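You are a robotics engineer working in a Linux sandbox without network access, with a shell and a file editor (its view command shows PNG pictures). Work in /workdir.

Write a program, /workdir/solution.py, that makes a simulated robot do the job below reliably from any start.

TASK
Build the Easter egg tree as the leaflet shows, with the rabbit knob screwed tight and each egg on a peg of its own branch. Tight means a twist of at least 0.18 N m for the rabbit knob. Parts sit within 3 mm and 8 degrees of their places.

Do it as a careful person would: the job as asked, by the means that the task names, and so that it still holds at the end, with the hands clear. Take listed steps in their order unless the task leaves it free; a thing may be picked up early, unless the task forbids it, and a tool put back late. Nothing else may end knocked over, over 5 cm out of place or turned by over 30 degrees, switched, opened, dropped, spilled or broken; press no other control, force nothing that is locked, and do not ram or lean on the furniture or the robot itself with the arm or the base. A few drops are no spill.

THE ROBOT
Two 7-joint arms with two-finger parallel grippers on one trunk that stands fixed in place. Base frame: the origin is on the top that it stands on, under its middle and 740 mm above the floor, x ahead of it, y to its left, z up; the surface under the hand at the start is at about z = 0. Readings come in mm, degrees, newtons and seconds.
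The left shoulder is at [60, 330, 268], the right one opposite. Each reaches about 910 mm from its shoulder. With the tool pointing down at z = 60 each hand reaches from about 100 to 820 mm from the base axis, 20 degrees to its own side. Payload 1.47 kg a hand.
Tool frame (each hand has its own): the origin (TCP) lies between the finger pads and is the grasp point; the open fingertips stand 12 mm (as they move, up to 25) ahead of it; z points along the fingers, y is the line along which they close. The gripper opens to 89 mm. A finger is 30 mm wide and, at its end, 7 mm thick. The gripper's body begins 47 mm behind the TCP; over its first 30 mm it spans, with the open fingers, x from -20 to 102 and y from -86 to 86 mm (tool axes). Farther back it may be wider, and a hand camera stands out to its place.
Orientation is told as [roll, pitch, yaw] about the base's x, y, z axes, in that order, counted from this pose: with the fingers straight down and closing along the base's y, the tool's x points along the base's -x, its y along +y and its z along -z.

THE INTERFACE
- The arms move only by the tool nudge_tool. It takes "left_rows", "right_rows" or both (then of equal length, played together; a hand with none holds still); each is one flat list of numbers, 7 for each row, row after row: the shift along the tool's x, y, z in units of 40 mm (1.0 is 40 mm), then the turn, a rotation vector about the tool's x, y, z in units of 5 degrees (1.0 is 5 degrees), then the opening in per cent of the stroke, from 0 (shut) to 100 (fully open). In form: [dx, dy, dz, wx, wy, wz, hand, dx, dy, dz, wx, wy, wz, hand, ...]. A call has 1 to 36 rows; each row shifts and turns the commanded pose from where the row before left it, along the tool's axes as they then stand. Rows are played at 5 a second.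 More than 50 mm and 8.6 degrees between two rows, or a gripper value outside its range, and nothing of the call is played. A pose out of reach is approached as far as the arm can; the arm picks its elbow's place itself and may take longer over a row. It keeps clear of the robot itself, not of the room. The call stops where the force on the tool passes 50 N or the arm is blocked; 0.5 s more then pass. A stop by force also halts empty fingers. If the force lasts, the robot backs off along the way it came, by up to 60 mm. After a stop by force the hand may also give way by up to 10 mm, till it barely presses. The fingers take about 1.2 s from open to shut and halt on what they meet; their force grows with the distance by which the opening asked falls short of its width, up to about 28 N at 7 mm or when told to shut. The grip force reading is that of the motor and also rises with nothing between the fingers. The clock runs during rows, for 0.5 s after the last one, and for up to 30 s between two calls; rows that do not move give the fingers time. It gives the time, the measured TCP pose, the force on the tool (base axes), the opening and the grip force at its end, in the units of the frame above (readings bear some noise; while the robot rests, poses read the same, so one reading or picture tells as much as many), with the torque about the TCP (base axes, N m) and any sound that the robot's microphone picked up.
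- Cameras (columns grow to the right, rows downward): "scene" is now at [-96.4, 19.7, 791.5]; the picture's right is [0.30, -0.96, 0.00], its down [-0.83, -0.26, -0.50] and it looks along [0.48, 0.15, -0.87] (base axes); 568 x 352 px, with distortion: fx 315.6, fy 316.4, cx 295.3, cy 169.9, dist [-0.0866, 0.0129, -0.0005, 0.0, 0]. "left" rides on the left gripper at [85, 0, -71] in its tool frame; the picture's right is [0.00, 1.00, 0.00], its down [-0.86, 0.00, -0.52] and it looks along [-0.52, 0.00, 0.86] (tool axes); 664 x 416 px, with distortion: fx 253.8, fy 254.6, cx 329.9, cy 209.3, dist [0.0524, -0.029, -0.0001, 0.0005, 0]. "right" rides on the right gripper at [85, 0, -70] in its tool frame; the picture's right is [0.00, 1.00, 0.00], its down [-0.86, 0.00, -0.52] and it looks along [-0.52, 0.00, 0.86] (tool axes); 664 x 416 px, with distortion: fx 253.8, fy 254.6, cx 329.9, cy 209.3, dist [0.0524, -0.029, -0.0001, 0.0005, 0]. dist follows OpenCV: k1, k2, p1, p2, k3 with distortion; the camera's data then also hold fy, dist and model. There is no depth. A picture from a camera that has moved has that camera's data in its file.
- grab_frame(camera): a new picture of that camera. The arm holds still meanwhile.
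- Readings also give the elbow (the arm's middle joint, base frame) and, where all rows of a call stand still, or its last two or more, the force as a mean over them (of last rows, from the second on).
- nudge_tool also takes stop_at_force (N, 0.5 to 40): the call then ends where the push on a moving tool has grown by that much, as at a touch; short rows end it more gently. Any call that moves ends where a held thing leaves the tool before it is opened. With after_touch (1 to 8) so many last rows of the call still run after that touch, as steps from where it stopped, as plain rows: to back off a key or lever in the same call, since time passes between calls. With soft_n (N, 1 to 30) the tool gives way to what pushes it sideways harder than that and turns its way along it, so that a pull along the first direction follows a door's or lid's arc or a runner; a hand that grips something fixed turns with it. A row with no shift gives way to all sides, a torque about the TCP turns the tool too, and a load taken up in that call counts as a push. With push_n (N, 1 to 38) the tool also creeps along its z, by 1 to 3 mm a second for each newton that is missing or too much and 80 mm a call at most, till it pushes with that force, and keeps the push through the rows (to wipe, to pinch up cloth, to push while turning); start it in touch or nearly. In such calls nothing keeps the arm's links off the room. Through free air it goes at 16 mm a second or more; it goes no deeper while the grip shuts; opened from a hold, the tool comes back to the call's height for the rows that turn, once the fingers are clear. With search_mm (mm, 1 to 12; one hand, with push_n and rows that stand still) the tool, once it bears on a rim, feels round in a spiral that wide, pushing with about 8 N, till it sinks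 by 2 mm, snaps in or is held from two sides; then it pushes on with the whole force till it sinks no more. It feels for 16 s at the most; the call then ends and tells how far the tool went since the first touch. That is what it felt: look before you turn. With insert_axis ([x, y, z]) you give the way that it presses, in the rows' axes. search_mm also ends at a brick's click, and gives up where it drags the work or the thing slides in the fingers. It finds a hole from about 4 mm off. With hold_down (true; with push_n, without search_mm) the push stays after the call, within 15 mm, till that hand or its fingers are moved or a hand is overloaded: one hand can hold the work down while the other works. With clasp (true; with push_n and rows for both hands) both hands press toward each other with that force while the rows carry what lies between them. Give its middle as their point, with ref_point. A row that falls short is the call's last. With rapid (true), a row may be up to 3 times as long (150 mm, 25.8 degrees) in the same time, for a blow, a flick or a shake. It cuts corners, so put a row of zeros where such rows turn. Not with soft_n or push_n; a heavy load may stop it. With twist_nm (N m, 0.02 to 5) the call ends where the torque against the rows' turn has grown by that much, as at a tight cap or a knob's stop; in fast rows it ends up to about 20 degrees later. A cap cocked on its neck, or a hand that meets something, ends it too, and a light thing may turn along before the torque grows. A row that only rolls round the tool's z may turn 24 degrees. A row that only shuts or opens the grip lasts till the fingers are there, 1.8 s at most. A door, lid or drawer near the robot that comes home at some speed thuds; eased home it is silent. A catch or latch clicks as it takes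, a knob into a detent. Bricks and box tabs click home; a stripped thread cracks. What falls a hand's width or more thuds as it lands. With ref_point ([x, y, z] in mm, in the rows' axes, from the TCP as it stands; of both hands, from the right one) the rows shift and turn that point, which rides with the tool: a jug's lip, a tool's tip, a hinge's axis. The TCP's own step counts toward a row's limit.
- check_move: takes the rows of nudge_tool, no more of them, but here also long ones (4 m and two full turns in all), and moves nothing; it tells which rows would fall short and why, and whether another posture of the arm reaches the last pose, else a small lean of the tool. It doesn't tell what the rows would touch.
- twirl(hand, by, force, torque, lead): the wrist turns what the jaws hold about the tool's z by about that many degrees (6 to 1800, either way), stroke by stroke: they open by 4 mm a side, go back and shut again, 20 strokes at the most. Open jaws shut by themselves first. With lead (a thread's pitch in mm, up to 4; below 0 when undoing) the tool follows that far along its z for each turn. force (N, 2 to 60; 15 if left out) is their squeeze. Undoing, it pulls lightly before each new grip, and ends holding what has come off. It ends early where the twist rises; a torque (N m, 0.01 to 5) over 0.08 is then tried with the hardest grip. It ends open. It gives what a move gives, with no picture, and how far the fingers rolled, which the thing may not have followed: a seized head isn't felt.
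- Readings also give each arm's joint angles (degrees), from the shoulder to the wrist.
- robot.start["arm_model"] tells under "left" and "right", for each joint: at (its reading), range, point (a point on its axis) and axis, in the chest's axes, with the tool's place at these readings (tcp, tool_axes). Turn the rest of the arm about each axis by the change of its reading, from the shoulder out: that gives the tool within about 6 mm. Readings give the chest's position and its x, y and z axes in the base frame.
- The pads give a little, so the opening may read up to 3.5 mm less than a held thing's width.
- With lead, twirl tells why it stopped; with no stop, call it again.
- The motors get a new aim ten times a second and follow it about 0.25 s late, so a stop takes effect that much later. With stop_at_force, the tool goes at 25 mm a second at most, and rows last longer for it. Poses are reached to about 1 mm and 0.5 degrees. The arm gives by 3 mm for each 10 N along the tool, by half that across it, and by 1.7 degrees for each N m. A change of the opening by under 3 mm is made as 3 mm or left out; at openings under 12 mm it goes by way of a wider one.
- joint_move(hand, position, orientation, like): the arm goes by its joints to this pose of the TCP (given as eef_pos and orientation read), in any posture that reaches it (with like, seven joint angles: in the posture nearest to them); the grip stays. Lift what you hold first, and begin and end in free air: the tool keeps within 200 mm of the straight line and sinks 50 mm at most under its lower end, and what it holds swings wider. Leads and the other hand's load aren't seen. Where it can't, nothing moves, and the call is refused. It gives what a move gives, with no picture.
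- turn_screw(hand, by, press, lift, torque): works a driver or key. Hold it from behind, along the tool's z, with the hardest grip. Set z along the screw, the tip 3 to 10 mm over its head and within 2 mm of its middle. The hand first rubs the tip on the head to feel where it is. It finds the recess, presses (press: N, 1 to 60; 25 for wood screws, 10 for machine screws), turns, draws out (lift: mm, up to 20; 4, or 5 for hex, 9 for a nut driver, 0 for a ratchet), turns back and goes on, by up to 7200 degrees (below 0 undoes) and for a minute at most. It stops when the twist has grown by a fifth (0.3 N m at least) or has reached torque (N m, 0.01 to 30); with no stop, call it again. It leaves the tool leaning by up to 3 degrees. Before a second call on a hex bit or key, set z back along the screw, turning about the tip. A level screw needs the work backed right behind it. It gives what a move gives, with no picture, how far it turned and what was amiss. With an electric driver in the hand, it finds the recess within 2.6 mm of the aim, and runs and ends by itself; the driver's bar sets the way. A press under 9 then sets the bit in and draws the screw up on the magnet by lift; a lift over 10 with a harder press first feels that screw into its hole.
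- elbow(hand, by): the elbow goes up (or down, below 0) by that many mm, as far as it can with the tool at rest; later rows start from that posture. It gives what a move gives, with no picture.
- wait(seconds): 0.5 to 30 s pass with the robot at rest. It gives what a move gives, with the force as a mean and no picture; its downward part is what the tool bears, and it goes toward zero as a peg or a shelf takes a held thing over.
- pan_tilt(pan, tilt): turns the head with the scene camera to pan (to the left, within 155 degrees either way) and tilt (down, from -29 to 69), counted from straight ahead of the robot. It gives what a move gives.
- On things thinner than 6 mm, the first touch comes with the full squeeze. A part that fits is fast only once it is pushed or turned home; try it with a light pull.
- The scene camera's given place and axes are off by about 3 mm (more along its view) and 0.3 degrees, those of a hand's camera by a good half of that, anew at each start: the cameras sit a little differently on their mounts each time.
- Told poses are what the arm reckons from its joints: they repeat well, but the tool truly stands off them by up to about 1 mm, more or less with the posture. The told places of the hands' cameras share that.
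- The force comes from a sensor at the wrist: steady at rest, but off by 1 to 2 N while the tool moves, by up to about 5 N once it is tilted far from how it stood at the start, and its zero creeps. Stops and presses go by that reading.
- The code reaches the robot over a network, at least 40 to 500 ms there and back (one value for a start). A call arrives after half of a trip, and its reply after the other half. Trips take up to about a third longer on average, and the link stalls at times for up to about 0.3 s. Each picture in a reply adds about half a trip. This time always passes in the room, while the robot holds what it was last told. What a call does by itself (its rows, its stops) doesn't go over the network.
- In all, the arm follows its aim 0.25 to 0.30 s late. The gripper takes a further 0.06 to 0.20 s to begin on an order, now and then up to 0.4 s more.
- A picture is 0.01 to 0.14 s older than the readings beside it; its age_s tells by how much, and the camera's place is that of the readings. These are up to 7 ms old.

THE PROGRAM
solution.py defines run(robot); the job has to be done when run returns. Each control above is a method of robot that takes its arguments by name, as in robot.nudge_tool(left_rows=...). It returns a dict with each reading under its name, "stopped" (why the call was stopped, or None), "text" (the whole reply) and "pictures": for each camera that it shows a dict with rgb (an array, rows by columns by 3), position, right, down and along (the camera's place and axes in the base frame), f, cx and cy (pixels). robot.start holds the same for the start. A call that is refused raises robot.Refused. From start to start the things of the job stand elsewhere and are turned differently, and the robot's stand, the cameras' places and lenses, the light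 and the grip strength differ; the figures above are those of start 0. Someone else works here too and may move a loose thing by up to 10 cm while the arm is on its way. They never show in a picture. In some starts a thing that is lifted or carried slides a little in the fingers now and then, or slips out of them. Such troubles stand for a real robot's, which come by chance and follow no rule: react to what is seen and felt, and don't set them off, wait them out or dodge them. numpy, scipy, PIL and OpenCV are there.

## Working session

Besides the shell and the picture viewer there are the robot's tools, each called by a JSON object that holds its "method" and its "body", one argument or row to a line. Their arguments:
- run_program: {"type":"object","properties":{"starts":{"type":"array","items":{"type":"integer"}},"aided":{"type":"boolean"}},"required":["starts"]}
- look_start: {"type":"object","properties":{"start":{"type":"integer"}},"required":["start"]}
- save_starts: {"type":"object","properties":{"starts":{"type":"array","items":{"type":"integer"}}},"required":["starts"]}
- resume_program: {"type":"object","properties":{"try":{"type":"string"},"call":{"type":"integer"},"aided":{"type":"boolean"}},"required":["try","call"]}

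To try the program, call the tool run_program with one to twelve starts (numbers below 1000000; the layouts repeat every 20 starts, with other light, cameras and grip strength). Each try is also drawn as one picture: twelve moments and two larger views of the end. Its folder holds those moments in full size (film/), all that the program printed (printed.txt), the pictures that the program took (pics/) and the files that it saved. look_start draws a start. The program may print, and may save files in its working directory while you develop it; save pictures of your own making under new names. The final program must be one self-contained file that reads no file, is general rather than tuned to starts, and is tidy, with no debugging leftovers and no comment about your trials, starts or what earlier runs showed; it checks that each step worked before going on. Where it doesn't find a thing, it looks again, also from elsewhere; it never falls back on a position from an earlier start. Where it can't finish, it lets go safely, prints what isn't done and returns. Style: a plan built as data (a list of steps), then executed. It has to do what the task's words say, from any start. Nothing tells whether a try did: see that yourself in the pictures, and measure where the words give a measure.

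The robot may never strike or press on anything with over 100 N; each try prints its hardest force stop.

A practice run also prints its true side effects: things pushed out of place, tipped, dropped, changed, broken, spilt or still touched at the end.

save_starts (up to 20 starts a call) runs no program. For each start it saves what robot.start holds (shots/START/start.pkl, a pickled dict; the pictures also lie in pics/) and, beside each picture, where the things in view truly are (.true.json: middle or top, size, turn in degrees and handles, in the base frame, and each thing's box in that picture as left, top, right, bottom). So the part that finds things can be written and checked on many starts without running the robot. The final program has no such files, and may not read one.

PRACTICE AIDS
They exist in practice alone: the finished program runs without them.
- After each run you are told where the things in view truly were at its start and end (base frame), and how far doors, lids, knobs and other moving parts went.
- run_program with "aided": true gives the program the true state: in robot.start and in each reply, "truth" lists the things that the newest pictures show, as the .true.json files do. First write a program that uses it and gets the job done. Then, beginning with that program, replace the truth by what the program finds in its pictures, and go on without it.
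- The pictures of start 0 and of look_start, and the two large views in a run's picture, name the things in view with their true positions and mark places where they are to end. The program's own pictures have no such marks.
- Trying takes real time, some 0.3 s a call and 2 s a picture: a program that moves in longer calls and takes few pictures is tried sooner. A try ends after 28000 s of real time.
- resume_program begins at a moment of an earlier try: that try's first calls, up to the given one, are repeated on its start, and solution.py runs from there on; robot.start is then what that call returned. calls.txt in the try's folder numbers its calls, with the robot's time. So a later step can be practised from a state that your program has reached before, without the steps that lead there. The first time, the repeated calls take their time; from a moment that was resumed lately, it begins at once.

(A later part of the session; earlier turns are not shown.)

```bash
cd /workdir/dev; cat p91_job.py
```

```text
# ---------------------------------------------------------------- the job

# A step that is not `needed` only prepares: it is left out if it does not succeed, and repeated after a setback.
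Step = namedtuple("Step", "action place needed", defaults=(None, True))

PLAN = [
    Step("survey"),
    Step("site_foot", needed=False),
    Step("make_room", needed=False),
    Step("put_on", Place("longest branch", 40)),
    Step("put_on", Place("bead", 54)),
    Step("put_on", Place("long branch", 88, turn=90)),
    Step("put_on", Place("bead", 102)),
    Step("put_on", Place("short branch", 136)),
    Step("put_on", Place("bead", 150)),
    Step("put_on", Place("shortest branch", 184, turn=90)),
    Step("screw_on", Place("rabbit knob", BRANCH_THICKNESS, on="shortest branch")),
    *(Step("put_on", Place(colour + " egg", BRANCH_THICKNESS, on=branch, end=end))
      for colour, branch in zip(EGG_COLOURS, BRANCH_LENGTHS) for end in (1, -1)),
    Step("inspect"),
]

MOST_SETBACKS, MOST_SHIFTS, MOST_CATCHES = 8, 6, 12
# For each family of parts: the force at which it counts as stopped, and how high above its place it may then be.
SEATINGS = {"branch": (6, 4.0), "bead": (6, 4.0), "egg": (3, 4.0), "knob": (3, 7.0)}
CHAMFERS, LONG_LEVER = 5.0, 50.0
# A part that is held on the tool's axis is aimed a little away from the hand's camera.
AIM_TRIM = (-0.5, 0, 0)
# The knob is wound on till it is snug, and then tightened under a push that keeps the foot from turning along.
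SNUG, TIGHT, STEADYING_PUSH = 0.07, 0.27, 7
STROKE, MOST_STROKES, THREAD_LENGTH = 140, 22, 4 * 360


Catch = namedtuple("Catch", "offset depth push")


def likeliest_offset(catches):
    """Where a hole most likely slips over its tip, judging by where it has caught, how deep, and with what push.

    Both are chamfered: the better the aim, the deeper the part gets, and it is pushed toward the right place.
    """
    spots = np.array(list(itertools.product(np.linspace(-4, 4, 33), np.linspace(-4, 4, 33), [0])))
    offsets, depths, pushes = map(np.array, zip(*catches))
    ways = spots[:, None] - offsets
    distances = np.linalg.norm(ways, axis=-1)
    misses = depths - np.maximum(CHAMFERS - distances, 0)
    misses -= misses.sum(1, keepdims=True) / (len(catches) + 0.5)
    odds = 2 * (unit(ways) * np.tanh(pushes)).sum(-1) - 2 * np.exp(-2 * distances ** 2) - np.log1p(2 * misses ** 2)
    return spots[np.argmax(odds.sum(1) - np.linalg.norm(spots, axis=1) / 2)]


def describe(step):
    return " ".join([step.action.replace("_", " "), *([step.place.kind] if step.place else [])])


class Builder(Workplace):
    """Carries out a plan; each action is the method of that name."""

    def __init__(self, robot, plan):
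        super().__init__(robot)
        self.plan, self.done = plan, set()
        self.surveys = self.wound = 0

    def open_places(self):
        return [step.place for step in self.plan if step.place and step.place not in self.table.built]

    def missing(self):
        """Whether a part that is still needed has not been found."""
        needed = Counter(place.kind for place in self.open_places())
        return bool(needed - Counter(thing.kind for thing in self.table.loose)) or self.table.foot is None

    def in_place(self, place, view):
        """How well a view shows a part at its place, as a Sighting."""
        part = self.table.built.get(place) or Thing(place.kind, self.table.target(place))
        boxes = self.table.boxes(but=part)
        found = best_fit(fit(view, shifted(part.pose, height * Z), part.shape, (0.8, 0.8, 3, 0.5, 0.5, 2), boxes)
                         for height in (0, 3, 6)) or Fit(part.pose, 0.0, 0)
        return Sighting(Thing(part.kind, found.pose), found.support, *colour_match(view, found.pose, part.shape, boxes))

    def confirm(self, place, view):
        """Takes a part off the list of built ones if a view shows its place empty."""
        seen = self.in_place(place, view)
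        if seen.share > 0.4 and seen.colour < 0.2 and (place.end or not seen.support):
            del self.table.built[place]
            self.done = {done for done in self.done if done.place != place}
            raise Trouble(f"the {place.kind} is not at its place")

    def find_seat(self, hand, place):
        """Measures the held part and its place from one picture; gives the tool's pose with the part seated."""
        view = self.look(hand)
        self.measure_place(place, view)
        if not self.measure_load(hand, view):
            raise Trouble(f"the {place.kind} cannot be made out between the fingers")
        seat = hand.holding_at(self.table.target(place))
        if abs(hand.load.pose[0, 3]) < 10:
            seat = shifted(seat, apply(spun(facing_of(seat)), AIM_TRIM))
        boxes = hand_boxes(hand.load.shape.width + FINGER_ROOM)
        if self.planner.obstacles(hand).gaps(straight(seat, tip_height(place) * Z), boxes).min() < -1:
            raise Trouble(f"the {place.kind} has slid too far between the fingers")
        return seat

    def slide_down(self, hand, seat, mouth, force):
        """Lowers the part, slowly at the mouth of its hole; gives the height at which it stops and the push on it."""
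        legs = [(mouth + 2, 3), (max(mouth - 7, 4), 0.8), (4, 5), (-0.5, 1.1)]
        free, height = hand.force, hand.tool[2, 3] - seat[2, 3]
        hand.feel([(shifted(seat, h * Z), stride) for h, stride in legs if h < height], force)
        return hand.tool[2, 3] - seat[2, 3], (hand.force - free) * (1, 1, 0)

    def bring_home(self, place):
        """Fetches a part, lowers it onto its post or peg and lets go; gives the hand and where it held the part.

        A part that catches on the tip is tried a little aside; one that binds farther down gives way to the push.
        A branch that is held far from its hole tilts each time, so it is pressed less and measured anew sooner.
        """
        tip, mouth = tip_height(place), mouth_height(place)
        hand, seat = self.fetch(place.kind, self.table.target(place), tip + HOVER), None
        force, seated = SEATINGS[hand.load.shape.family]
        force, patience = (3, 2) if abs(hand.load.pose[0, 3]) > LONG_LEVER else (force, 6)
        for _ in range(MOST_CATCHES // patience):
            before, seat = seat, self.find_seat(hand, place)
            if before is None or flat_distance(before, seat) > 3:
                aside, catches = np.zeros(3), []
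            hand.go(shifted(seat, aside + (tip + HOVER - 4) * Z), stride=8)
            hand.feel([(shifted(seat, aside + (tip + 5) * Z), 4)] * 2, 4)
            for _ in range(patience):
                height, push = self.slide_down(hand, shifted(seat, aside), mouth, force)
                if height < seated:
                    self.table.add(place)
                    return hand, hand.let_go().pose
                offset = (hand.tool - seat)[:3, 3] * (1, 1, 0)
                if mouth - height > CHAMFERS + 2:
                    aside = offset + unit(push) * min(1.2, np.linalg.norm(push))
                else:
                    catches.append(Catch(offset, mouth - height, push))
                    aside = likeliest_offset(catches)
                hand.go(shifted(hand.aim, 3 * Z), shifted(seat, aside + (height + 4) * Z), stride=3)
            hand.go(shifted(seat, (tip + HOVER) * Z), stride=15)
        raise Trouble(f"the {place.kind} does not go down to its place")

    def leave(self, hand, place):
        """Draws the open hand up and checks that the part stays."""
        hand.shift((tip_height(place) + HOVER + 15) * Z)
        self.confirm(place, self.look(hand))

    def return_to(self, place):
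        """Lowers a hand round a part that stands on the tree; gives the hand and the part's pose."""
        part = self.table.built[place]
        move = self.planner.best_move(part, fitting_grasps(part.kind), [part.pose], HOVER)
        if move is None:
            raise Trouble(f"no hand can reach the {part.kind}")
        self.approach(move)
        view = self.look(move.hand)
        self.measure_place(place, view)
        part.pose = self.table.target(place)
        self.confirm(place, view)
        offset = part.pose[:3, 3] - (move.pick @ inverse(move.grasp))[:3, 3]
        self.close_in(move, part, shifted(move.pick, offset + 3 * Z))
        return move.hand, part.pose

    def wind(self, hand, axis, height):
        """Turns the knob stroke by stroke, with the wrist in the middle of its range; tells whether it became tight."""
        ready = hand.chain.from_polar(*hand.chain.polar(axis)[:2], height, STROKE / 2, 0)
        for _ in range(MOST_STROKES):
            hand.go(ready)
            self.wound += STROKE
            if hand.twirl(STROKE, SNUG):
                hand.go(ready)
                if hand.twist(STROKE, TIGHT, STEADYING_PUSH):
                    return True
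        return False

    # ---- the actions

    def survey(self, _=None):
        """Looks from one place after another until all parts are found."""
        if self.table is None:
            self.find_table()
        self.table.observe(self.overview())
        views, self.surveys = self.viewpoints((0, 12, -12)[self.surveys % 3]), self.surveys + 1
        while self.missing() and (view := next(views, None)):
            self.table.observe(view)
        if self.missing():
            self.table.ghosts.clear()
        if self.table.foot is None:
            raise Trouble("the foot is not in sight")

    def site_foot(self, _):
        move = None if self.table.built else self.planner.foot_move()
        if move:
            self.shift_foot(move)

    def make_room(self, _):
        for _ in range(MOST_SHIFTS):
            move = next(filter(None, map(self.planner.shift_move, self.planner.in_the_way(self.open_places()))), None)
            if move is None:
                return
            self.shift(move)

    def put_on(self, place):
        if place not in self.table.built:
            site = self.table.foot.pose
            hand, _ = self.bring_home(place)
            self.leave(hand, place)
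            if flat_distance(site, self.table.foot.pose) > 15:
                raise Trouble("the foot has been moved")

    def screw_on(self, place):
        if place in self.table.built:
            hand, axis = self.return_to(place)
        else:
            (hand, axis), self.wound = self.bring_home(place), 0
        tight = self.wind(hand, axis, (self.table.target(place) @ fitting_grasps(place.kind)[0].pose)[2, 3] + 3)
        self.leave(hand, place)
        if not tight or self.wound < THREAD_LENGTH:
            raise Trouble(f"the {place.kind} does not go tight on its seat")

    def inspect(self, _):
        view = self.overview()
        for place in [place for place in self.table.built if place.end]:
            self.confirm(place, view)

    # ---- getting through the plan

    def recover(self, step):
        """Gets the hand free and empty after a setback, and looks at everything anew."""
        if self.move:
            hand, place = self.move.hand, step.place
            self.withdraw(hand)
            view = self.look(hand)
            if place and place not in self.table.built and not hand.load:
                seen = self.in_place(place, view)
                if seen.share > 0.4 and seen.support > 0.6 and seen.contrast > 0.4:
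                    self.table.add(place)
            self.table.observe(view)
            if hand.load:
                self.set_aside(hand)
            self.planner.failed.append(self.move)
            self.move = None
        self.survey()
        self.done = {done for done in self.done if done.needed}

    def carry_out(self):
        """Takes the steps in their order, each again after a setback; gives those that are not done."""
        setbacks, upset = Counter(), False
        while (to_do := [step for step in self.plan if step not in self.done]) and setbacks[to_do[0]] <= MOST_SETBACKS:
            step = to_do[0]
            try:
                if upset:
                    self.recover(step)
                else:
                    if step.needed or setbacks[step] < MOST_SETBACKS / 2:
                        getattr(self, step.action)(step.place)
                        print("Done:", describe(step))
                    self.done.add(step)
                    self.move = None
                upset = False
            except Trouble as trouble:
                print(f"Setback in step '{describe(step)}': {trouble}")
                setbacks[step] += 1
                upset = True
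        return to_do

    def stand_back(self):
        """Sets down what is still held, straight down if there is no better way, and takes the hands away."""
        for hand, action in itertools.product(self.hands if self.table else (), ("set_aside", "lower", "park")):
            try:
                if action == "park" or hand.load:
                    self.withdraw(hand)
                    getattr(self, action)(hand)
            except Trouble as trouble:
                print("While standing back:", trouble)


def run(robot):
    builder = Builder(robot, PLAN)
    not_done = builder.carry_out()
    if not_done:
        builder.stand_back()
        print("Not done:", "; ".join(describe(step) for step in not_done))
```

```bash
cd /workdir/dev; cat p7_robot.py; cat build.sh; cat debug.py
```

```text
# ---------------------------------------------------------------- driving an arm

FINGER_ROOM = 15.0
EMPTY_GRIP = 18.0
# The flange of an arm and the plugs behind it, counted from the table under the shoulder.
BASE_BOXES = [box((-72, -72, 0), (72, 72, 25)), box((-120, -35, 0), (0, 35, 75))]


class Trouble(Exception):
    """Something went wrong that calls for a new look and another attempt."""


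def nearest_on(path, T):
    """The pose on a path that lies nearest to T."""
    poses = [pose(a[:3, 3] + share * (b[:3, 3] - a[:3, 3]), turn(share * turn_between(a, b)) @ a[:3, :3])
             for a, b in itertools.pairwise(path) for share in np.linspace(0, 1, 9)]
    return min(poses, key=lambda P: separation(P, T))


class Hand:
    """One arm with its gripper and camera.

    `tool` is the measured pose and `aim` the commanded one; `load` is the held part, posed in the tool's frame.
    """

    def __init__(self, robot, side):
        start = robot.start
        self.robot, self.side = robot, side
        self.chain = Chain(start["arm_model"][side], pose(start["chest position"], np.array(start["chest axes"]).T))
        self.read(start)
        self.aim, self.grip, self.load = self.tool, FULL_OPENING, None
        self.mount = calibrate(View(start["pictures"][side]), self.tool, self.opening)

    def read(self, reply):
        value = {name: reply[f"{self.side}_{name}"]
                 for name in ("eef_pos", "orientation", "joint angles", "gripper_width", "force")}
        axes = Rotation.from_euler("xyz", value["orientation"], degrees=True).as_matrix() @ DOWN
        self.tool = pose(value["eef_pos"], axes)
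        self.joints, self.opening = np.array(value["joint angles"]), value["gripper_width"]
        self.force = np.array(value["force"])

    def call(self, name, **arguments):
        try:
            reply = getattr(self.robot, name)(**arguments)
        except self.robot.Refused as refusal:
            raise Trouble(f"{name} was refused: {refusal}") from None
        self.read(reply)
        return reply

    def rows(self, path):
        rows = []
        for a, b in itertools.pairwise([self.aim, *path]):
            step = inverse(a) @ b
            rows.append([*step[:3, 3] / 40, *turn_between(np.eye(4), step) / 5, 100 * self.grip / FULL_OPENING])
        return np.array(rows)

    def play(self, path, **options):
        """Plays a path; gives the reason if it was stopped."""
        for k in range(0, len(path), 36):
            part = path[k:k + 36]
            reply = self.call("nudge_tool", **{self.side + "_rows": self.rows(part).ravel().tolist()}, **options)
            if reply["stopped"]:
                self.aim = nearest_on([self.aim, *part], self.tool)
                return reply["stopped"]
            self.aim = part[-1]
        return None

    def travel(self, path):
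        """Plays a path through free air and comes to rest at its end."""
        stopped = self.play([*path, path[-1]])
        self.check_load()
        if stopped or separation(self.tool, path[-1]) > 6:
            self.aim = self.tool
            raise Trouble(f"the {self.side} hand did not arrive: {stopped or 'out of reach'}")

    def go(self, *waypoints, stride=36.0):
        self.travel(self.chain.path([self.aim, *waypoints], stride))

    def shift(self, by):
        self.go(shifted(self.aim, by), stride=20)

    def feel(self, legs, force):
        """Moves gently along (pose, stride) legs, making up for the arm's lag; tells whether it touched something."""
        path = [self.aim]
        for goal, stride in legs:
            trimmed = pose(goal[:3, 3] + (self.aim[:3, 3] - self.tool[:3, 3]) * (1, 1, 0),
                           turn(turn_between(self.tool, self.aim)) @ goal[:3, :3])
            path += self.chain.path([path[-1], trimmed], stride)
        stopped = self.play(path[1:], stop_at_force=force)
        self.check_load()
        return stopped is not None

    def swing(self, goal, posture):
        """Takes the empty hand by its joints to a pose high above everything."""
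        orientation = Rotation.from_matrix(goal[:3, :3] @ DOWN).as_euler("xyz", degrees=True)
        self.call("joint_move", hand=self.side, position=goal[:3, 3].tolist(), orientation=orientation.tolist(),
                  like=posture.tolist())
        self.aim = self.tool
        if separation(self.tool, goal) > 10:
            raise Trouble(f"the {self.side} arm did not swing round")

        self.grip = opening
        self.play([self.aim, self.aim])

    def twirl(self, degrees, torque):
        """One stroke of the wrist on a screw with a pitch of 1 mm; tells whether the twist rose to the torque."""
        reply = self.call("twirl", hand=self.side, by=degrees, force=20, torque=torque, lead=1.0)
        self.aim = self.tool
        return "rose to the torque" in reply["text"]

    def twist(self, degrees, torque, push):
        """Slowly turns what lies between the fingers, pressing it down; tells whether the twist rose to the torque."""
        opening = self.grip
        self.set_grip(0)
        stopped = self.play([self.aim @ spun(max(turned, 0)) for turned in range(-4, degrees, 4)],
                            push_n=push, twist_nm=torque)
        self.aim = self.tool
        self.set_grip(opening)
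        return "torque" in (stopped or "")

    def check_load(self):
        if self.load and self.opening < EMPTY_GRIP:
            part = self.let_go()
            raise Trouble(f"the {part.kind} slipped out of the {self.side} hand")

    def let_go(self):
        """Opens the fingers a little, and gives the part where it was held."""
        part, self.load = Thing(self.load.kind, self.tool @ self.load.pose, 300), None
        self.set_grip(part.shape.width + FINGER_ROOM)
        return part

    def holding_at(self, target):
        """The nearest tool pose that puts the load at the target."""
        part = self.tool @ self.load.pose
        axis = np.cross(part[:3, 2], target[:3, 2])
        axes = turn(unit(axis) * angle(part[:3, 2], target[:3, 2])) @ part[:3, :3]
        if self.load.shape.spins is not ALL_ROUND:
            axes = min((target[:3, :3], (target @ spun(180))[:3, :3]), key=lambda R: angle(R[:, 0], part[:3, 0]))
        return pose(target[:3, 3], axes) @ inverse(self.load.pose)

    def boxes(self):
        return [*hand_boxes(self.opening), *self.load.boxes] if self.load else hand_boxes(self.grip)

    def screens(self, own_camera):
        """Boxes round the arm, where they may hide things from a camera."""
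        links = np.r_[self.chain.column_balls()[1::2], self.chain.resting_balls(self.joints)[:-2]] - (0, 0, 0, 17)
        hand = [*finger_boxes(self.opening, 1.0), *BODY_BOXES, *([] if own_camera else CAMERA_BOXES)]
        base = moved_boxes(pose(self.chain.shoulder * (1, 1, 0)), BASE_BOXES)
        return [*base, *(box(b[:3] - 0.8 * b[3], b[:3] + 0.8 * b[3]) for b in links), *moved_boxes(self.tool, hand)]


cd /workdir/dev; cat p[0-9]*.py > lib.py
if [ "$1" = final ]; then cp lib.py ../solution.py; elif [ "$1" = debug ]; then cat lib.py debug.py $2 > ../solution.py; fi


# ================= DEBUG LAYER (development only)
import time, pickle
from PIL import Image
np.set_printoptions(suppress=True, precision=2, linewidth=200)
DBG = {"n": 0, "last": None, "truth": [], "t": 0, "fit": None}
def _show(T): return np.r_[T[:3, 3], Rotation.from_matrix(T[:3, :3]).as_euler("xyz", degrees=True)]
class _Spy:
    def __init__(s, robot): s._r = robot; s.start = robot.start; s.Refused = robot.Refused
    def __getattr__(s, name):
        def f(**kw):
            DBG["n"] += 1
            try: r = getattr(s._r, name)(**kw)
            except s._r.Refused as e:
                print("  #%d %s REFUSED %s" % (DBG["n"], name, e)); raise
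            DBG["t"] = r.get("t", DBG["t"])
            if name == "grab_frame": DBG["pic"] = DBG["n"]; DBG["truth"] = r.get("truth") or []; print("  #%d picture %s" % (DBG["n"], kw["camera"])); return r
            if name == "check_move": print("  #%d check" % DBG["n"], r["text"][:200]); return r
            side = kw.get("hand") or ("left" if "left_rows" in kw else "right")
            n = len(kw.get(side + "_rows", [])) // 7
            extra = [l for l in r["text"].split("\n") if not l.startswith(("left_", "right_", "chest", "head", "t:", "left joints allow", "right joints allow")) and l.strip()]
            extra = " | ".join(extra).replace("the force on the tool changed by as much as was asked; the commanded pose now lies on the row's line, as far along as the tool got", "TOUCH")
            print("  #%d t=%.0f %s %s n=%d %s p=%s o=%s F=%s M=%s w=%s q=%s %s" % (DBG["n"], r["t"], name[:5], side[0], n, {k: v for k, v in kw.items() if k not in ("hand", "position", "orientation", "like") and "rows" not in k} or "",
                  r[side + "_eef_pos"], r[side + "_orientation"], r[side + "_force"], r[side + "_moment"], r[side + "_gripper_width"], [round(x) for x in r[side + "_joint angles"]], extra[:400]))
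            if extra and "TOUCH" not in extra: print("* #%d %s" % (DBG["n"], extra[:260]))
            return r
        return f
def _wrap(cls, name, before=None, after=None):
    f = getattr(cls, name)
    def g(*a, **k):
        if before: before(*a, **k)
        r = f(*a, **k)
        if after: after(r, *a, **k)
        return r
    setattr(cls, name, g)
def _overlay(view, items, tag):
    S = 2
    im = cv2.resize((255 * (view.rgb / 255) ** .8).astype(np.uint8), None, fx=S, fy=S, interpolation=cv2.INTER_CUBIC)
    for T, shape, boxes in items:
        for p in shape.pieces:
            if not p.sharp: continue
            pts, n, sh = visible_outline(view, T, p, [*boxes, *([] if shape.spins is ALL_ROUND else [(m, h - .8) for m, h in moved_boxes(T, shape.boxes)])])
            for (u, v) in view.project(pts): cv2.circle(im, (int(((u + .5) * S - .5) * 16), int(((v + .5) * S - .5) * 16)), 10, (255, 0, 0), -1, cv2.LINE_AA, 4)
    Image.fromarray(im).rotate(180 if view.focal[0] < 290 else 0).save("d%03d_%s.jpg" % (DBG.get("pic", 0), tag), quality=85)
def _near(kind, p):
    c = [t for t in DBG["truth"] if kind.split()[0] + " " in t["name"] + " " and kind.split()[-1] in t["name"]]
    return min(c, key=lambda t: np.linalg.norm(t["centre"] - p)) if c else None
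def _fitnote(): return "none" if DBG["fit"] is None else "s=%.2f n=%d k=%d" % (DBG["fit"].support, DBG["fit"].count, DBG["k"])
_best_fit = best_fit
def best_fit(fits, *a):
    DBG["k"] = 0
    def counted():
        for f in fits: DBG["k"] += 1; yield f
    DBG["fit"] = _best_fit(counted(), *a); return DBG["fit"]
def _before_load(b, hand, view): DBG["load0"] = hand.load.pose.copy()
def _after_load(r, b, hand, view):
    tool = hand.tool; T = tool @ hand.load.pose
    c = apply(T, (0, 0, hand.load.shape.height / 2)); t = _near(hand.load.kind, c)
    d = np.r_[hand.load.pose[:3, 3] - DBG["load0"][:3, 3], turn_between(DBG["load0"], hand.load.pose)]
    print(" L #%d load" % DBG["n"], _fitnote(), "moved", d.round(1), "err", None if t is None else ((c - t["centre"]) @ spun(facing_of(tool))[:3, :3]).round(1), None if t is None else "tilt %s vs %.1f" % (t["tilt"], angle(T[:3, 2], Z)))
    _overlay(view, [(T, hand.load.shape, b.table.boxes())], "load")
def _after_refine(r, b, thing, view, *a, **k):
    t = _near(thing.kind, thing.middle)
    print(" R #%d" % DBG["n"], thing.kind, _fitnote(), *([] if r is None else ["moved", (r[:2, 3] - thing.pose[:2, 3]).round(1), round(wrapped(heading(r[:3, 0]) - heading(thing.pose[:3, 0])), 1)]),
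          *([] if r is None or t is None else ["err", (r[:2, 3] - t["centre"][:2]).round(1), round((heading(r[:3, 0]) - t["yaw"] + 90) % 180 - 90, 1)]))
    _overlay(view, [(DBG["fit"].pose if DBG["fit"] else thing.pose, thing.shape, b.table.boxes(but=thing) + [x for h in b.hands if h.load for x in moved_boxes(h.tool, h.load.boxes)])], thing.kind.split()[0])
def _after_in_place(r, b, place, view):
    print(" C #%d" % DBG["n"], place.kind, _fitnote(), "colour %.2f contrast %.2f share %.2f dz %.1f" % (r.colour, r.contrast, r.share, r.thing.pose[2, 3] - b.table.target(place)[2, 3]))
    if view.focal[0] < 290: _overlay(view, [(r.thing.pose, r.thing.shape, b.table.boxes(but=b.table.built.get(place)))], "in")
def _after_observe(r, tb, view, *a):
    print("   seen", "; ".join("%s %.1f %.1f%s" % (t.kind, *t.middle[:2], "" if t.upright else " lying") for t in r))
def _before_approach(b, m):
    print(" PICK #%d t=%.0f" % (DBG["n"], DBG["t"]), m.thing.kind, m.thing.middle.round(), f"{m.hand.side} c={m.cost:.1f} off={m.grasp[0,3]:.0f} lean={lean_of(m.grasp):.0f} roll={m.hand.chain.polar(m.pick)[3]:.0f}>{m.hand.chain.polar(m.place)[3]:.0f} J3={m.posture[2]:.0f} aside={m.aside} to", m.place[:3, 3].round())
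def _dumps(tb): return dict(foot=tb.foot and (tb.foot.pose.copy(), tb.foot.distance), built=[(tuple(p), t.pose.copy()) for p, t in tb.built.items()], loose=[(t.kind, t.pose.copy(), t.distance) for t in tb.loose], ghosts=[(t.kind, t.pose.copy(), t.distance) for t in tb.ghosts])
def _after_look(v, b, hand=None):
    if b.table: pickle.dump(dict(camera=v.camera, tool=hand.tool if hand else None, screens=v.screens, tone=v.table_tone, side=hand.side if hand else "scene", load=(hand.load.kind, hand.load.pose) if hand and hand.load else None,
                     leaflet=b.table.leaflet, things=[(t.kind, t.pose, t in b.table.loose) for t in b.table.things()], table=_dumps(b.table), truth=DBG["truth"]), open("v%03d.pkl" % DBG["pic"], "wb"))
def _after_line_up(r, *a): DBG["seat"] = r
def _after_slide(r, b, h, *a):
    R = spun(facing_of(h.tool))[:3, :3]; print(" D #%d" % DBG["n"], "home" if r[0] < SEATINGS[h.load.shape.family][1] else "CATCH", ((h.tool - DBG["seat"])[:3, 3] @ R).round(1), (r[1] @ R).round(1)[:2] if DBG["touch"] else "free")
def _after_feel(r, h, *a): DBG["touch"] = r
def _after_play(r, h, *a, **k): print("      lag", h.tool[:3, 3] - h.aim[:3, 3], turn_between(h.aim, h.tool))
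_wrap(Workplace, "measure_load", _before_load, _after_load)
_wrap(Workplace, "refined", None, _after_refine)
_wrap(Builder, "in_place", None, _after_in_place)
_wrap(Builder, "slide_down", None, _after_slide)
_wrap(Builder, "find_seat", None, _after_line_up)
_wrap(Hand, "feel", None, _after_feel)
_wrap(Table, "observe", None, _after_observe)
_wrap(Workplace, "approach", _before_approach)
_wrap(Hand, "play", None, _after_play)
_wrap(Workplace, "look", None, _after_look)
class _P(pickle.Pickler):
    def persistent_id(s, o): return "robot" if isinstance(o, _Spy) else None
def _saver(name):
    def save(b, *a):
        with open("state%03d.pkl" % DBG["n"], "wb") as f: _P(f).dump((b, name))
        print(" STATE", DBG["n"], name)
    return save
for _name in ("site_foot", "make_room", "put_on", "screw_on", "inspect", "recover"): _wrap(Builder, _name, _saver(_name))
def _resume(robot, folder, n):
    class U(pickle.Unpickler):
        def persistent_load(s, k): return robot
        def find_class(s, m, name): return globals()[name] if name in ("Builder", "Hand", "Chain", "Table", "Planner", "Thing", "Shape", "Piece", "View", "Move", "Step", "Place", "Grasp", "Obstacles") else super().find_class(m, name)
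    b, name = U(open(f"/workdir/runs/{folder}/state{n:03d}.pkl", "rb")).load(); DBG["n"] = n
    for t in [*b.table.things(), *(h.load for h in b.hands if h.load)]: t.shape = SHAPES[t.kind]
    b.plan = PLAN; b.__dict__.setdefault("wound", 0)
    for h in b.hands:
        if "correction" in h.__dict__: h.mount = h.mount @ h.__dict__.pop("correction")
    if name == "recover": b.recover(next(s for s in b.plan if s not in b.done))
    return b
_run = run
def run(robot):
    import contextlib, io, sys, types
    sys.modules.setdefault(__name__, types.ModuleType(__name__)).__dict__.update(globals())
    t0 = time.process_time()
    import faulthandler; DBG["wd"] = open("watchdog.txt", "w"); faulthandler.dump_traceback_later(1500, exit=True, file=DBG["wd"])
    with open("log.txt", "w", buffering=1) as f:
        try:
            with contextlib.redirect_stdout(f): _run(_Spy(robot))
        finally:
            faulthandler.cancel_dump_traceback_later()
            lines = open("log.txt").read().split("\n")
            print("\n".join(l[:200] for l in lines if l and not l.startswith((" ", "Done", "* "))))
            print(sum(l.startswith("Done") for l in lines), "steps done; t=%.0f cpu=%.0f" % (DBG["t"], time.process_time() - t0))
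```

```bash
cd /workdir/dev; cat p8_plan.py
```

```text
# ---------------------------------------------------------------- choosing grasps and ways

# A hand comes straight down to a grasp, or `slanting` along its fingers. It waits at the shift `lift` from its pick,
# and at the height `rise` above its place.
Grasp = namedtuple("Grasp", "pose cost slanting", defaults=(False,))
Approach = namedtuple("Approach", "cost tool roll lift")
Move = namedtuple("Move", "cost hand thing grasp pick lift place rise aside gate posture", defaults=(None, None))

SAFE_HEIGHT = 360.0
SET_DOWN_RISE, HOVER = 60.0, 22.0
ROOMY, CRAMPED = 24.0, 7.0
HANDY = (290.0, 540.0)
SWIVELS = (0, 40, -40)
PARKINGS = (60, 135, 100)
SIDE_STEPS = [np.zeros(3),
              *(apply(spun(direction), (far, 0, far / 3)) for far in (30, 80) for direction in range(0, 360, 45))]
TREE_ROOM, SITE_ROOM = 200.0, 80.0
# Where the hand is while it sets an egg on one of the outermost pegs, in the foot's frame.
OVER_PEGS = np.array([(115, 0, 136), (-115, 0, 136), (0, 94, 184), (0, -94, 184)])


def grasp(shape, height, bite, lean=0.0, offset=0.0, cost=0.0):
    """A grasp in the part's frame, with the fingertips `bite` past a point at that height and offset."""
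    return Grasp(tool_pose((offset, 0, height), 0, lean) @ pose((0, 0, bite - fingertip(shape.width))), cost)


def fitting_grasps(kind):
    """The grasps by which a part can be put on the tree, the best first."""
    shape = SHAPES[kind]
    if shape.family == "branch":
        offsets = [x for x in (0, 20, 42, 58, 76, 88) if x < BRANCH_LENGTHS[kind] / 2 - 18]
        return [grasp(shape, 7, 4.5, offset=x, cost=x / 30) for x in offsets]
    if shape.family == "bead":
        return [grasp(shape, 18, 9), grasp(shape, 21, 8, 41, cost=2)]
    if shape.family == "egg":
        return [grasp(shape, 20, 8, lean, cost=abs(lean) / 8) for lean in (0, 10, -12, 20, -25, 30, 38, -38)]
    return [grasp(shape, 13, 8)]


def handling_grasps(thing, stand_up):
    """The grasps by which a part can be moved on the table, or stood up if it lies on its side."""
    shape = thing.shape
    if shape.family == "branch":
        offsets = [x for x in (0, 25, -25, 50, -50, 80, -80) if abs(x) < BRANCH_LENGTHS[thing.kind] / 2 - 18]
        return [grasp(shape, 7 + abs(lean) / 6, 4.5 - abs(lean) / 15, lean, x, abs(x) / 30 + abs(lean) / 8)
                for x in offsets for lean in (0, -25, 25, -40, 40)]
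    if thing.upright:
        return [grasp(shape, max(shape.middle, 17), 6, lean, cost=abs(lean) / 10)
                for lean in (0, -15, 15, -30, 30, 42, -45, -58)]
    if stand_up:
        return [grasp(shape, max(shape.middle, 18), 3, lean, cost=cost)
                for lean, cost in ((-55, 0), (-60, 0.5), (35, 1), (-65, 1.5), (30, 2))]
    offsets = (0,) if shape.family == "egg" else (0, 12, -9)
    return [grasp(shape, shape.middle + along, 6, lean, cost=abs(abs(lean) - 90) / 10 + abs(along) / 4)
            for lean in (90, -90, 70, -70, 110, -110, 45, -135) for along in offsets]


def straddles(branch):
    """The grasps that put the open fingers to both sides of a toppled branch."""
    direction, tips = heading(branch.pose[:3, 0]), pose((0, 0, 1 - fingertip(branch.shape.width + FINGER_ROOM)))
    return [Grasp(inverse(branch.pose) @ tool_pose(apply(branch.pose, (x, 0, 7)), direction + spin, lean) @ tips,
                  abs(x) / 30 + abs(lean) / 8)
            for x in (0, 25, -25, 50, -50, 70, -70) if abs(x) < peg_reach(branch.kind) - 22
            for spin in (0, 180) for lean in (0, 30, -30)]


def sweep(branch):
    """The shifts by which straddling fingers tip a toppled branch back; they rise, lest it slide."""
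    forward = -unit(branch.pose[:3, 2] * (1, 1, 0))
    return [far * forward + up * Z for far, up in ((8, 0), (30, 12), (44, 12))]


def crowding(gaps):
    """The cost of the gaps between the hand's boxes and other things."""
    return np.inf if gaps.min() < 2 else float((np.maximum(14 - gaps, 0) ** 2).sum() / 60)


def straight(T, shift, stride=14):
    return [shifted(T, share * shift) for share in np.linspace(0, 1, 2 + int(np.linalg.norm(shift) / stride))]


def column(T, step):
    """Poses that lead a step aside from T, and then straight up above everything."""
    return [shifted(T, step / 2), *straight(shifted(T, step), max(SAFE_HEIGHT - 30 - T[2, 3], 0) * Z, 22)]


def lift_off(thing, tool, slanting):
    """The shift from a grasp to where the hand waits, with the fingertips well over the part."""
    top = (thing.balls[:, 2] + thing.balls[:, 3]).max()
    height = max(top, 36) + 36 - apply(tool, (0, 0, fingertip(thing.shape.width)))[2]
    return height * (tool[:3, 2] / tool[2, 2] if slanting else Z)


def varied(moves):
    """The moves in their order, leaving out those whose pick or place has come up twice already."""
    uses = Counter()
    for move in moves:
        ends = [id(move.pick), id(move.place)]
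        if max(uses[end] for end in ends) < 2:
            uses.update(ends)
            yield move


def blind_spots(tool, middle, lift, boxes):
    """How many of two spots are hidden from a waiting hand's camera: one at a part's place, one between the fingers."""
    eye = apply(tool, CAMERA_PLACE) + lift
    toward = unit((eye - middle) * (1, 1, 0))
    return crosses(middle - 6 * Z + np.array([12 * toward, 20 * toward + lift]), eye, boxes).sum()


@functools.cache
def parking(chain, aside):
    """The pose and the posture in which an arm waits, turned outward by that angle."""
    park = chain.from_polar(430, aside * np.sign(chain.shoulder[1]), SAFE_HEIGHT + 30, 0, 0)
    return park, chain.plain([park])[0][0]


class Planner:
    """Finds out which hand can take a part where, and by which way.

    The idle arm waits turned `aside`; `failed` moves count against their like.
    """

    def __init__(self, table, hands):
        self.table, self.hands = table, hands
        self.aside, self.failed = PARKINGS[0], []

    def obstacles(self, hand=None, but=None):
        """All that is in the way of a hand; with no hand given, only what stands still."""
        balls = [thing.balls for thing in self.table.things(but)] + [h.chain.column_balls() for h in self.hands]
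        if hand:
            other = next(h for h in self.hands if h is not hand)
            park, posture = parking(other.chain, self.aside)
            balls += [other.chain.resting_balls(posture), moved_balls(park, HAND_BALLS)]
        return Obstacles(balls, [*self.table.fixtures, *MAST_BOXES, box((-200, -45, 390), (-10, 45, 850))])

    def parts(self):
        """The obstacles that the robot does not keep clear of by itself."""
        return Obstacles([thing.balls for thing in self.table.things()], self.table.fixtures)

    def doubt(self, hand, tool):
        return sum(3 for move in self.failed for T in (move.pick, move.place) if move.hand is hand
                   and np.linalg.norm(T[:3, 3] - tool[:3, 3]) < 15 and np.linalg.norm(turn_between(T, tool)) < 25)

    def approaches(self, thing, poses, hold, rise=None):
        """For each hand, the ways in which it can come down to a grasp of a part at one of these poses."""
        shape, still, screens = thing.shape, self.obstacles(but=thing), self.table.boxes(but=thing)
        boxes, clear = hand_boxes(shape.width + FINGER_ROOM), []
        for T, spin in itertools.product(poses, shape.spins):
            tool, middle = T @ spun(spin) @ hold.pose, apply(T, (0, 0, shape.middle))
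            if abs(tool[2, 1]) < 0.1 and tool[2, 2] < -0.35 and (tool[2, 2] > -0.93 or not hold.slanting):
                lift = rise * Z if rise else lift_off(thing, tool, hold.slanting)
                cost = crowding(still.gaps(straight(tool, lift), boxes))
                if cost < np.inf:
                    cost += 3 * blind_spots(tool, middle, lift, screens) + np.linalg.norm(middle - thing.middle) / 400
                    clear.append((cost, tool, lift))
        result = {hand: [] for hand in self.hands}
        for hand in self.hands if clear else ():
            ends = [end for _, tool, lift in clear for end in (tool, shifted(tool, lift))]
            strains = self.strain(hand, ends, self.obstacles(hand, thing)).reshape(-1, 2).max(1)
            ways = (Approach(cost + strain + self.doubt(hand, tool), tool, hand.chain.polar(tool)[3], lift)
                    for (cost, tool, lift), strain in zip(clear, strains) if strain < np.inf)
            result[hand] = sorted(ways, key=lambda a: a.cost)
        return result

    @staticmethod
    def strain(hand, tools, obstacles):
        """For each tool pose, the cost of the arm's coming near its stops or near other things."""
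        least = np.full(len(tools), np.inf)
        for swivel in SWIVELS:
            todo = np.flatnonzero(least > 3)
            if todo.size:
                postures, reached = hand.chain.plain(np.array(tools)[todo], swivel)
                slack, gap = hand.chain.slack(postures), obstacles.arm_gap(hand.chain, postures)
                cost = (np.maximum(25 - slack, 0) + np.maximum(25 - gap, 0)) / 8 + np.abs(postures[:, 6]) / 400
                cost[~reached | (slack < 0) | (gap < 0)] = np.inf
                least[todo] = np.minimum(least[todo], cost + abs(swivel) / 30)
        return least

    @staticmethod
    def way_out(T, boxes, obstacles):
        """The pose beside T from which the hand has the most room to go straight up, that room, and if it will do."""
        enough = min(ROOMY, obstacles.gaps([T], boxes).min())
        best, most = T, -np.inf
        for step in SIDE_STEPS:
            room = min(enough, obstacles.gaps(column(T, step), boxes).min())
            if room > most + 2:
                best, most = shifted(T, step), room
                if most > enough - 2:
                    break
        return best, most, most > np.clip(enough - 2, 1, CRAMPED)

    def paths(self, hand, start, goal, boxes, obstacles, choosy=False):
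        """Clear paths between two poses: the lowest, the lowest at a handy distance from the shoulder, a high one."""
        chain = hand.chain
        ends, rooms, will_do = zip(*(self.way_out(T, boxes, obstacles) for T in (start, goal)))
        if choosy and not all(will_do):
            return
        levels = range(int(min(start[2, 3], goal[2, 3])), 420, 45)
        for span, heights in (((0, 1000), levels), (HANDY, levels), (HANDY, [SAFE_HEIGHT])):
            for level in heights:
                over = [chain.from_polar(np.clip(distance, *span), azimuth, max(height, level), roll, lean)
                        for distance, azimuth, height, roll, lean in map(chain.polar, ends)]
                waypoints = [start, ends[0], *over, ends[1], goal]
                if obstacles.gaps(chain.path(waypoints, 18), boxes).min() >= min(rooms) - 4:
                    yield chain.path(waypoints, 36 if min(rooms) > 15 else 24)
                    break

    @staticmethod
    def route(hand, joints, paths, obstacles):
        """The first of the paths that the arm can follow with its links clear, and its last posture; or None."""
        for path in paths:
            postures = hand.chain.follow(joints, path)
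            if postures is not None and obstacles.arm_gap(hand.chain, postures).min() > 0:
                return path, postures[-1]
        return None

    def way(self, hand, goal):
        """A path on which a hand can take its load from where it is to a pose, or None."""
        around = self.obstacles(hand)
        found = self.route(hand, hand.joints, self.paths(hand, hand.aim, goal, hand.boxes(), around), around)
        return found and found[0]

    def gate(self, hand, T):
        """A roomy pose high over T, or more toward the front, from which the hand comes down to it."""
        distance, azimuth, _, roll, _ = hand.chain.polar(T)
        around, boxes = self.obstacles(hand), hand_boxes(FULL_OPENING)
        for share in (1, 0.9, 0.8, 0.7, 0.6):
            gate = hand.chain.from_polar(np.clip(distance, *HANDY), share * azimuth, SAFE_HEIGHT, roll, 0)
            if around.gaps([gate], boxes).min() > 25:
                break
        return gate

    def ways_up(self, hand):
        """Paths that take a hand up, each from where it then is: the planned way, else a step aside and straight up."""
        if path := self.way(hand, self.gate(hand, hand.tool)):
            yield path
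        around, boxes = self.obstacles(hand), hand.boxes()
        for step in sorted(SIDE_STEPS, key=lambda s: -around.gaps(column(hand.aim, s), boxes).min() // 5):
            if not step.any() or self.parts().gaps(column(hand.aim, step), boxes).min() > 2:
                yield hand.chain.path([hand.aim, *column(hand.aim, step)], 22)

    def rehearse(self, move):
        """Goes through a whole move in thought; gives it with the posture to begin in, or None."""
        hand, chain, shape = move.hand, move.hand.chain, move.thing.shape
        around = self.obstacles(hand, move.thing)
        over_pick, over_place = shifted(move.pick, move.lift), shifted(move.place, move.rise * Z)
        loaded = [*hand_boxes(shape.width), *moved_boxes(inverse(move.grasp), shape.boxes)]
        gate = self.gate(hand, over_pick)
        legs = [self.paths(hand, gate, over_pick, hand_boxes(shape.width + FINGER_ROOM), self.obstacles(hand), True),
                [chain.path([over_pick, move.pick, over_pick])],
                self.paths(hand, over_pick, over_place, loaded, around, True),
                [chain.path([over_place, move.place, over_place])]]
        for swivel, *attempt in zip(SWIVELS, *(itertools.tee(leg, len(SWIVELS)) for leg in legs)):
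            (posture,), (reached,) = chain.plain([gate], swivel)
            way = reached and (None, posture)
            for paths in attempt:
                way = way and self.route(hand, way[1], paths, around)
            if way:
                return move._replace(gate=gate, posture=posture)
        return None

    def best_move(self, thing, grasps, targets, rise):
        """The easiest move that takes a part to one of the target poses, coming down on it from `rise` above."""
        best, before = None, self.aside
        spots = np.array([T[:2, 3] for T in (thing.pose, *targets[:1])])
        by_a_shoulder = cdist(spots, [hand.chain.shoulder[:2] for hand in self.hands]).min() < 270
        for self.aside in PARKINGS if by_a_shoulder else PARKINGS[:1]:
            best = self.better_move(best, thing, grasps, targets, rise)
        self.aside = before
        return best

    def better_move(self, best, thing, grasps, targets, rise):
        """A move that is easier than the best so far, or else that one."""
        for hold in sorted(grasps, key=lambda g: g.cost):
            if best and best.cost < hold.cost + np.linalg.norm(best.place[:3, 3] - thing.middle) / 400 + 1.5:
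                break
            picks = self.approaches(thing, [thing.pose], hold)
            places = self.approaches(thing, targets if any(picks.values()) else [], hold, rise)
            for hand in sorted(self.hands, key=lambda h: sum(a.cost for a in picks[h][:1] + places[h][:1])):
                moves = [Move(hold.cost + a.cost + b.cost + abs(a.roll - b.roll) / 200, hand, thing, hold.pose,
                              a.tool, a.lift, b.tool, rise, self.aside) for a in picks[hand] for b in places[hand]]
                moves = sorted((m for m in moves if not best or m.cost < best.cost - 0.3), key=lambda m: m.cost)
                best = next(filter(None, map(self.rehearse, itertools.islice(varied(moves), 8))), best)
        return best

    def free_spots(self, thing):
        """Roomy places on the table, the handiest first."""
        grid = np.array([(x, y, 0.0) for x in range(130, 520, 25) for y in range(-560, 561, 25)])
        around = self.obstacles(but=thing)
        room = np.minimum((cdist(grid[:, :2], around.balls[:, :2]) - around.balls[:, 3]).min(1),
                          np.minimum(box_gaps(grid + 20 * Z, around.boxes).min(0), self.table.inset(grid) - 40))
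        room[np.linalg.norm(grid - self.table.foot.pose[:3, 3], axis=1) < TREE_ROOM] = 0
        reach = np.array([np.linalg.norm(grid[:, :2] - hand.chain.shoulder[:2], axis=1) for hand in self.hands])
        merit = (np.minimum(room, 110) - np.maximum(np.abs(reach - 420) - 150, 0).sum(0) / 5
                 - np.linalg.norm(grid - thing.middle, axis=1) / 25)
        spots = []
        for k in np.argsort(-merit):
            if room[k] > 35 and all(np.linalg.norm(grid[k] - spot) > 70 for spot in spots):
                spots.append(grid[k])
        return spots[:8]

    def resting_poses(self, thing, upright):
        """Poses in which a part could be set down on the table."""
        shape, around = thing.shape, self.obstacles(but=thing)
        if upright:
            turns = range(0, 180, 20) if shape.family == "branch" else (0,)
            poses = [spun(degrees, spot) for spot in self.free_spots(thing) for degrees in turns]
        else:
            poses = [lying(shape, spot, degrees) for spot in self.free_spots(thing) for degrees in range(0, 360, 30)]
        return [T for T in poses if around.gaps([shifted(T, 12 * Z)], shape.boxes).min() > 12]

    def way_down(self, hand):
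        """A tool pose, with a clear way to it, in which the hand's load rests on the table; or None.

        If the load has slid, the fingertips may have to meet the table a little before it does.
        """
        part, roll = Thing(hand.load.kind, hand.tool @ hand.load.pose), hand.chain.polar(hand.tool)[3]
        for spare, upright in itertools.product((0, 12), (True, False) if part.shape.spins is ALL_ROUND else (True,)):
            poses = [shifted(T, spare * Z) for T in self.resting_poses(part, upright)]
            places = self.approaches(part, poses, Grasp(inverse(hand.load.pose), 0), SET_DOWN_RISE)[hand]
            for place in sorted(places, key=lambda a: a.cost + abs(a.roll - roll) / 100)[:10]:
                if self.way(hand, shifted(place.tool, (SET_DOWN_RISE - spare) * Z)):
                    return shifted(place.tool, -spare * Z)
        return None

    def shift_move(self, thing, target=None, rise=None, depth=2):
        """A move on the table that stands a part up if it can; with a target, one after which it can get there."""
        if thing.toppled:
            return self.best_move(thing, straddles(thing), [shifted(thing.pose, sweep(thing)[-1])], SET_DOWN_RISE)
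        for stand_up in (True,) if thing.upright else (True, False)[:depth]:
            poses = [T for T in self.resting_poses(thing, stand_up)
                     if stand_up != thing.upright or flat_distance(T, thing.pose) > 60]
            grasps = [g._replace(cost=g.cost + 4 * slanting, slanting=slanting)
                      for g in handling_grasps(thing, stand_up) for slanting in (False, True)]
            for _ in range(4):
                move = self.best_move(thing, grasps, poses, SET_DOWN_RISE)
                if move is None:
                    break
                if target is None or self.leads_on(move, target, rise):
                    return move
                poses = [T for T in poses if flat_distance(T, move.place @ inverse(move.grasp)) > 5]
        return None

    def leads_on(self, move, target, rise):
        thing, before = move.thing, move.thing.pose
        thing.pose = move.place @ inverse(move.grasp)
        onward = (self.best_move(thing, fitting_grasps(thing.kind), [target], rise) if thing.upright
                  else self.shift_move(thing, target, rise, 1))
        thing.pose = before
        return onward is not None

    def hemmed_in(self, thing, place):
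        """Whether a part lies so near the tree that it cannot be taken from there to its place with ease."""
        if np.linalg.norm((thing.middle - self.table.foot.middle)[:2]) > TREE_ROOM - 20:
            return False
        move = thing.upright and self.best_move(thing, fitting_grasps(thing.kind), [self.table.target(place)],
                                                tip_height(place) + HOVER)
        return not move or move.cost > 9

    def in_the_way(self, places):
        """The loose parts that will be hemmed in by the tree when their turn comes."""
        later = copy.copy(self.table)
        later.built = dict(later.built)
        for k, place in enumerate(places):
            later.loose = [thing for thing in later.loose if any(thing.kind == p.kind for p in places[k:])]
            yield from (thing for thing in later.loose
                        if thing.kind == place.kind and Planner(later, self.hands).hemmed_in(thing, place))
            later.add(place)

    def site_room(self, T):
        """The room for the hand over the outermost pegs, were the foot at this pose."""
        spots, columns = apply(T, OVER_PEGS), np.concatenate([hand.chain.column_balls() for hand in self.hands])
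        return min((cdist(spots, columns[:, :3]) - columns[:, 3]).min(),
                   box_gaps(spots, [*self.table.fixtures, *MAST_BOXES]).min())

    def foot_move(self):
        """A short move that takes the foot away from a cramped site; None if there is no need or no way."""
        foot = self.table.foot
        if self.site_room(foot.pose) > SITE_ROOM:
            return None
        around = self.obstacles(but=foot)
        steps = itertools.product((0, 12, -12, 24, -24), (20, 42), range(0, 360, 30))
        ways = ([shifted(foot.pose @ spun(share * degrees), apply(spun(direction), (share * far, 0, 12)))
                 for share in (0.5, 1)] for degrees, far, direction in steps)
        sites = [shifted(way[-1], -12 * Z) for way in ways if around.gaps(way, foot.shape.boxes).min() > 8]
        site = max([foot.pose, *sites], key=self.site_room)
        return self.best_move(foot, [grasp(foot.shape, POST_TOP - 16, 10)], [site], HOVER)
```

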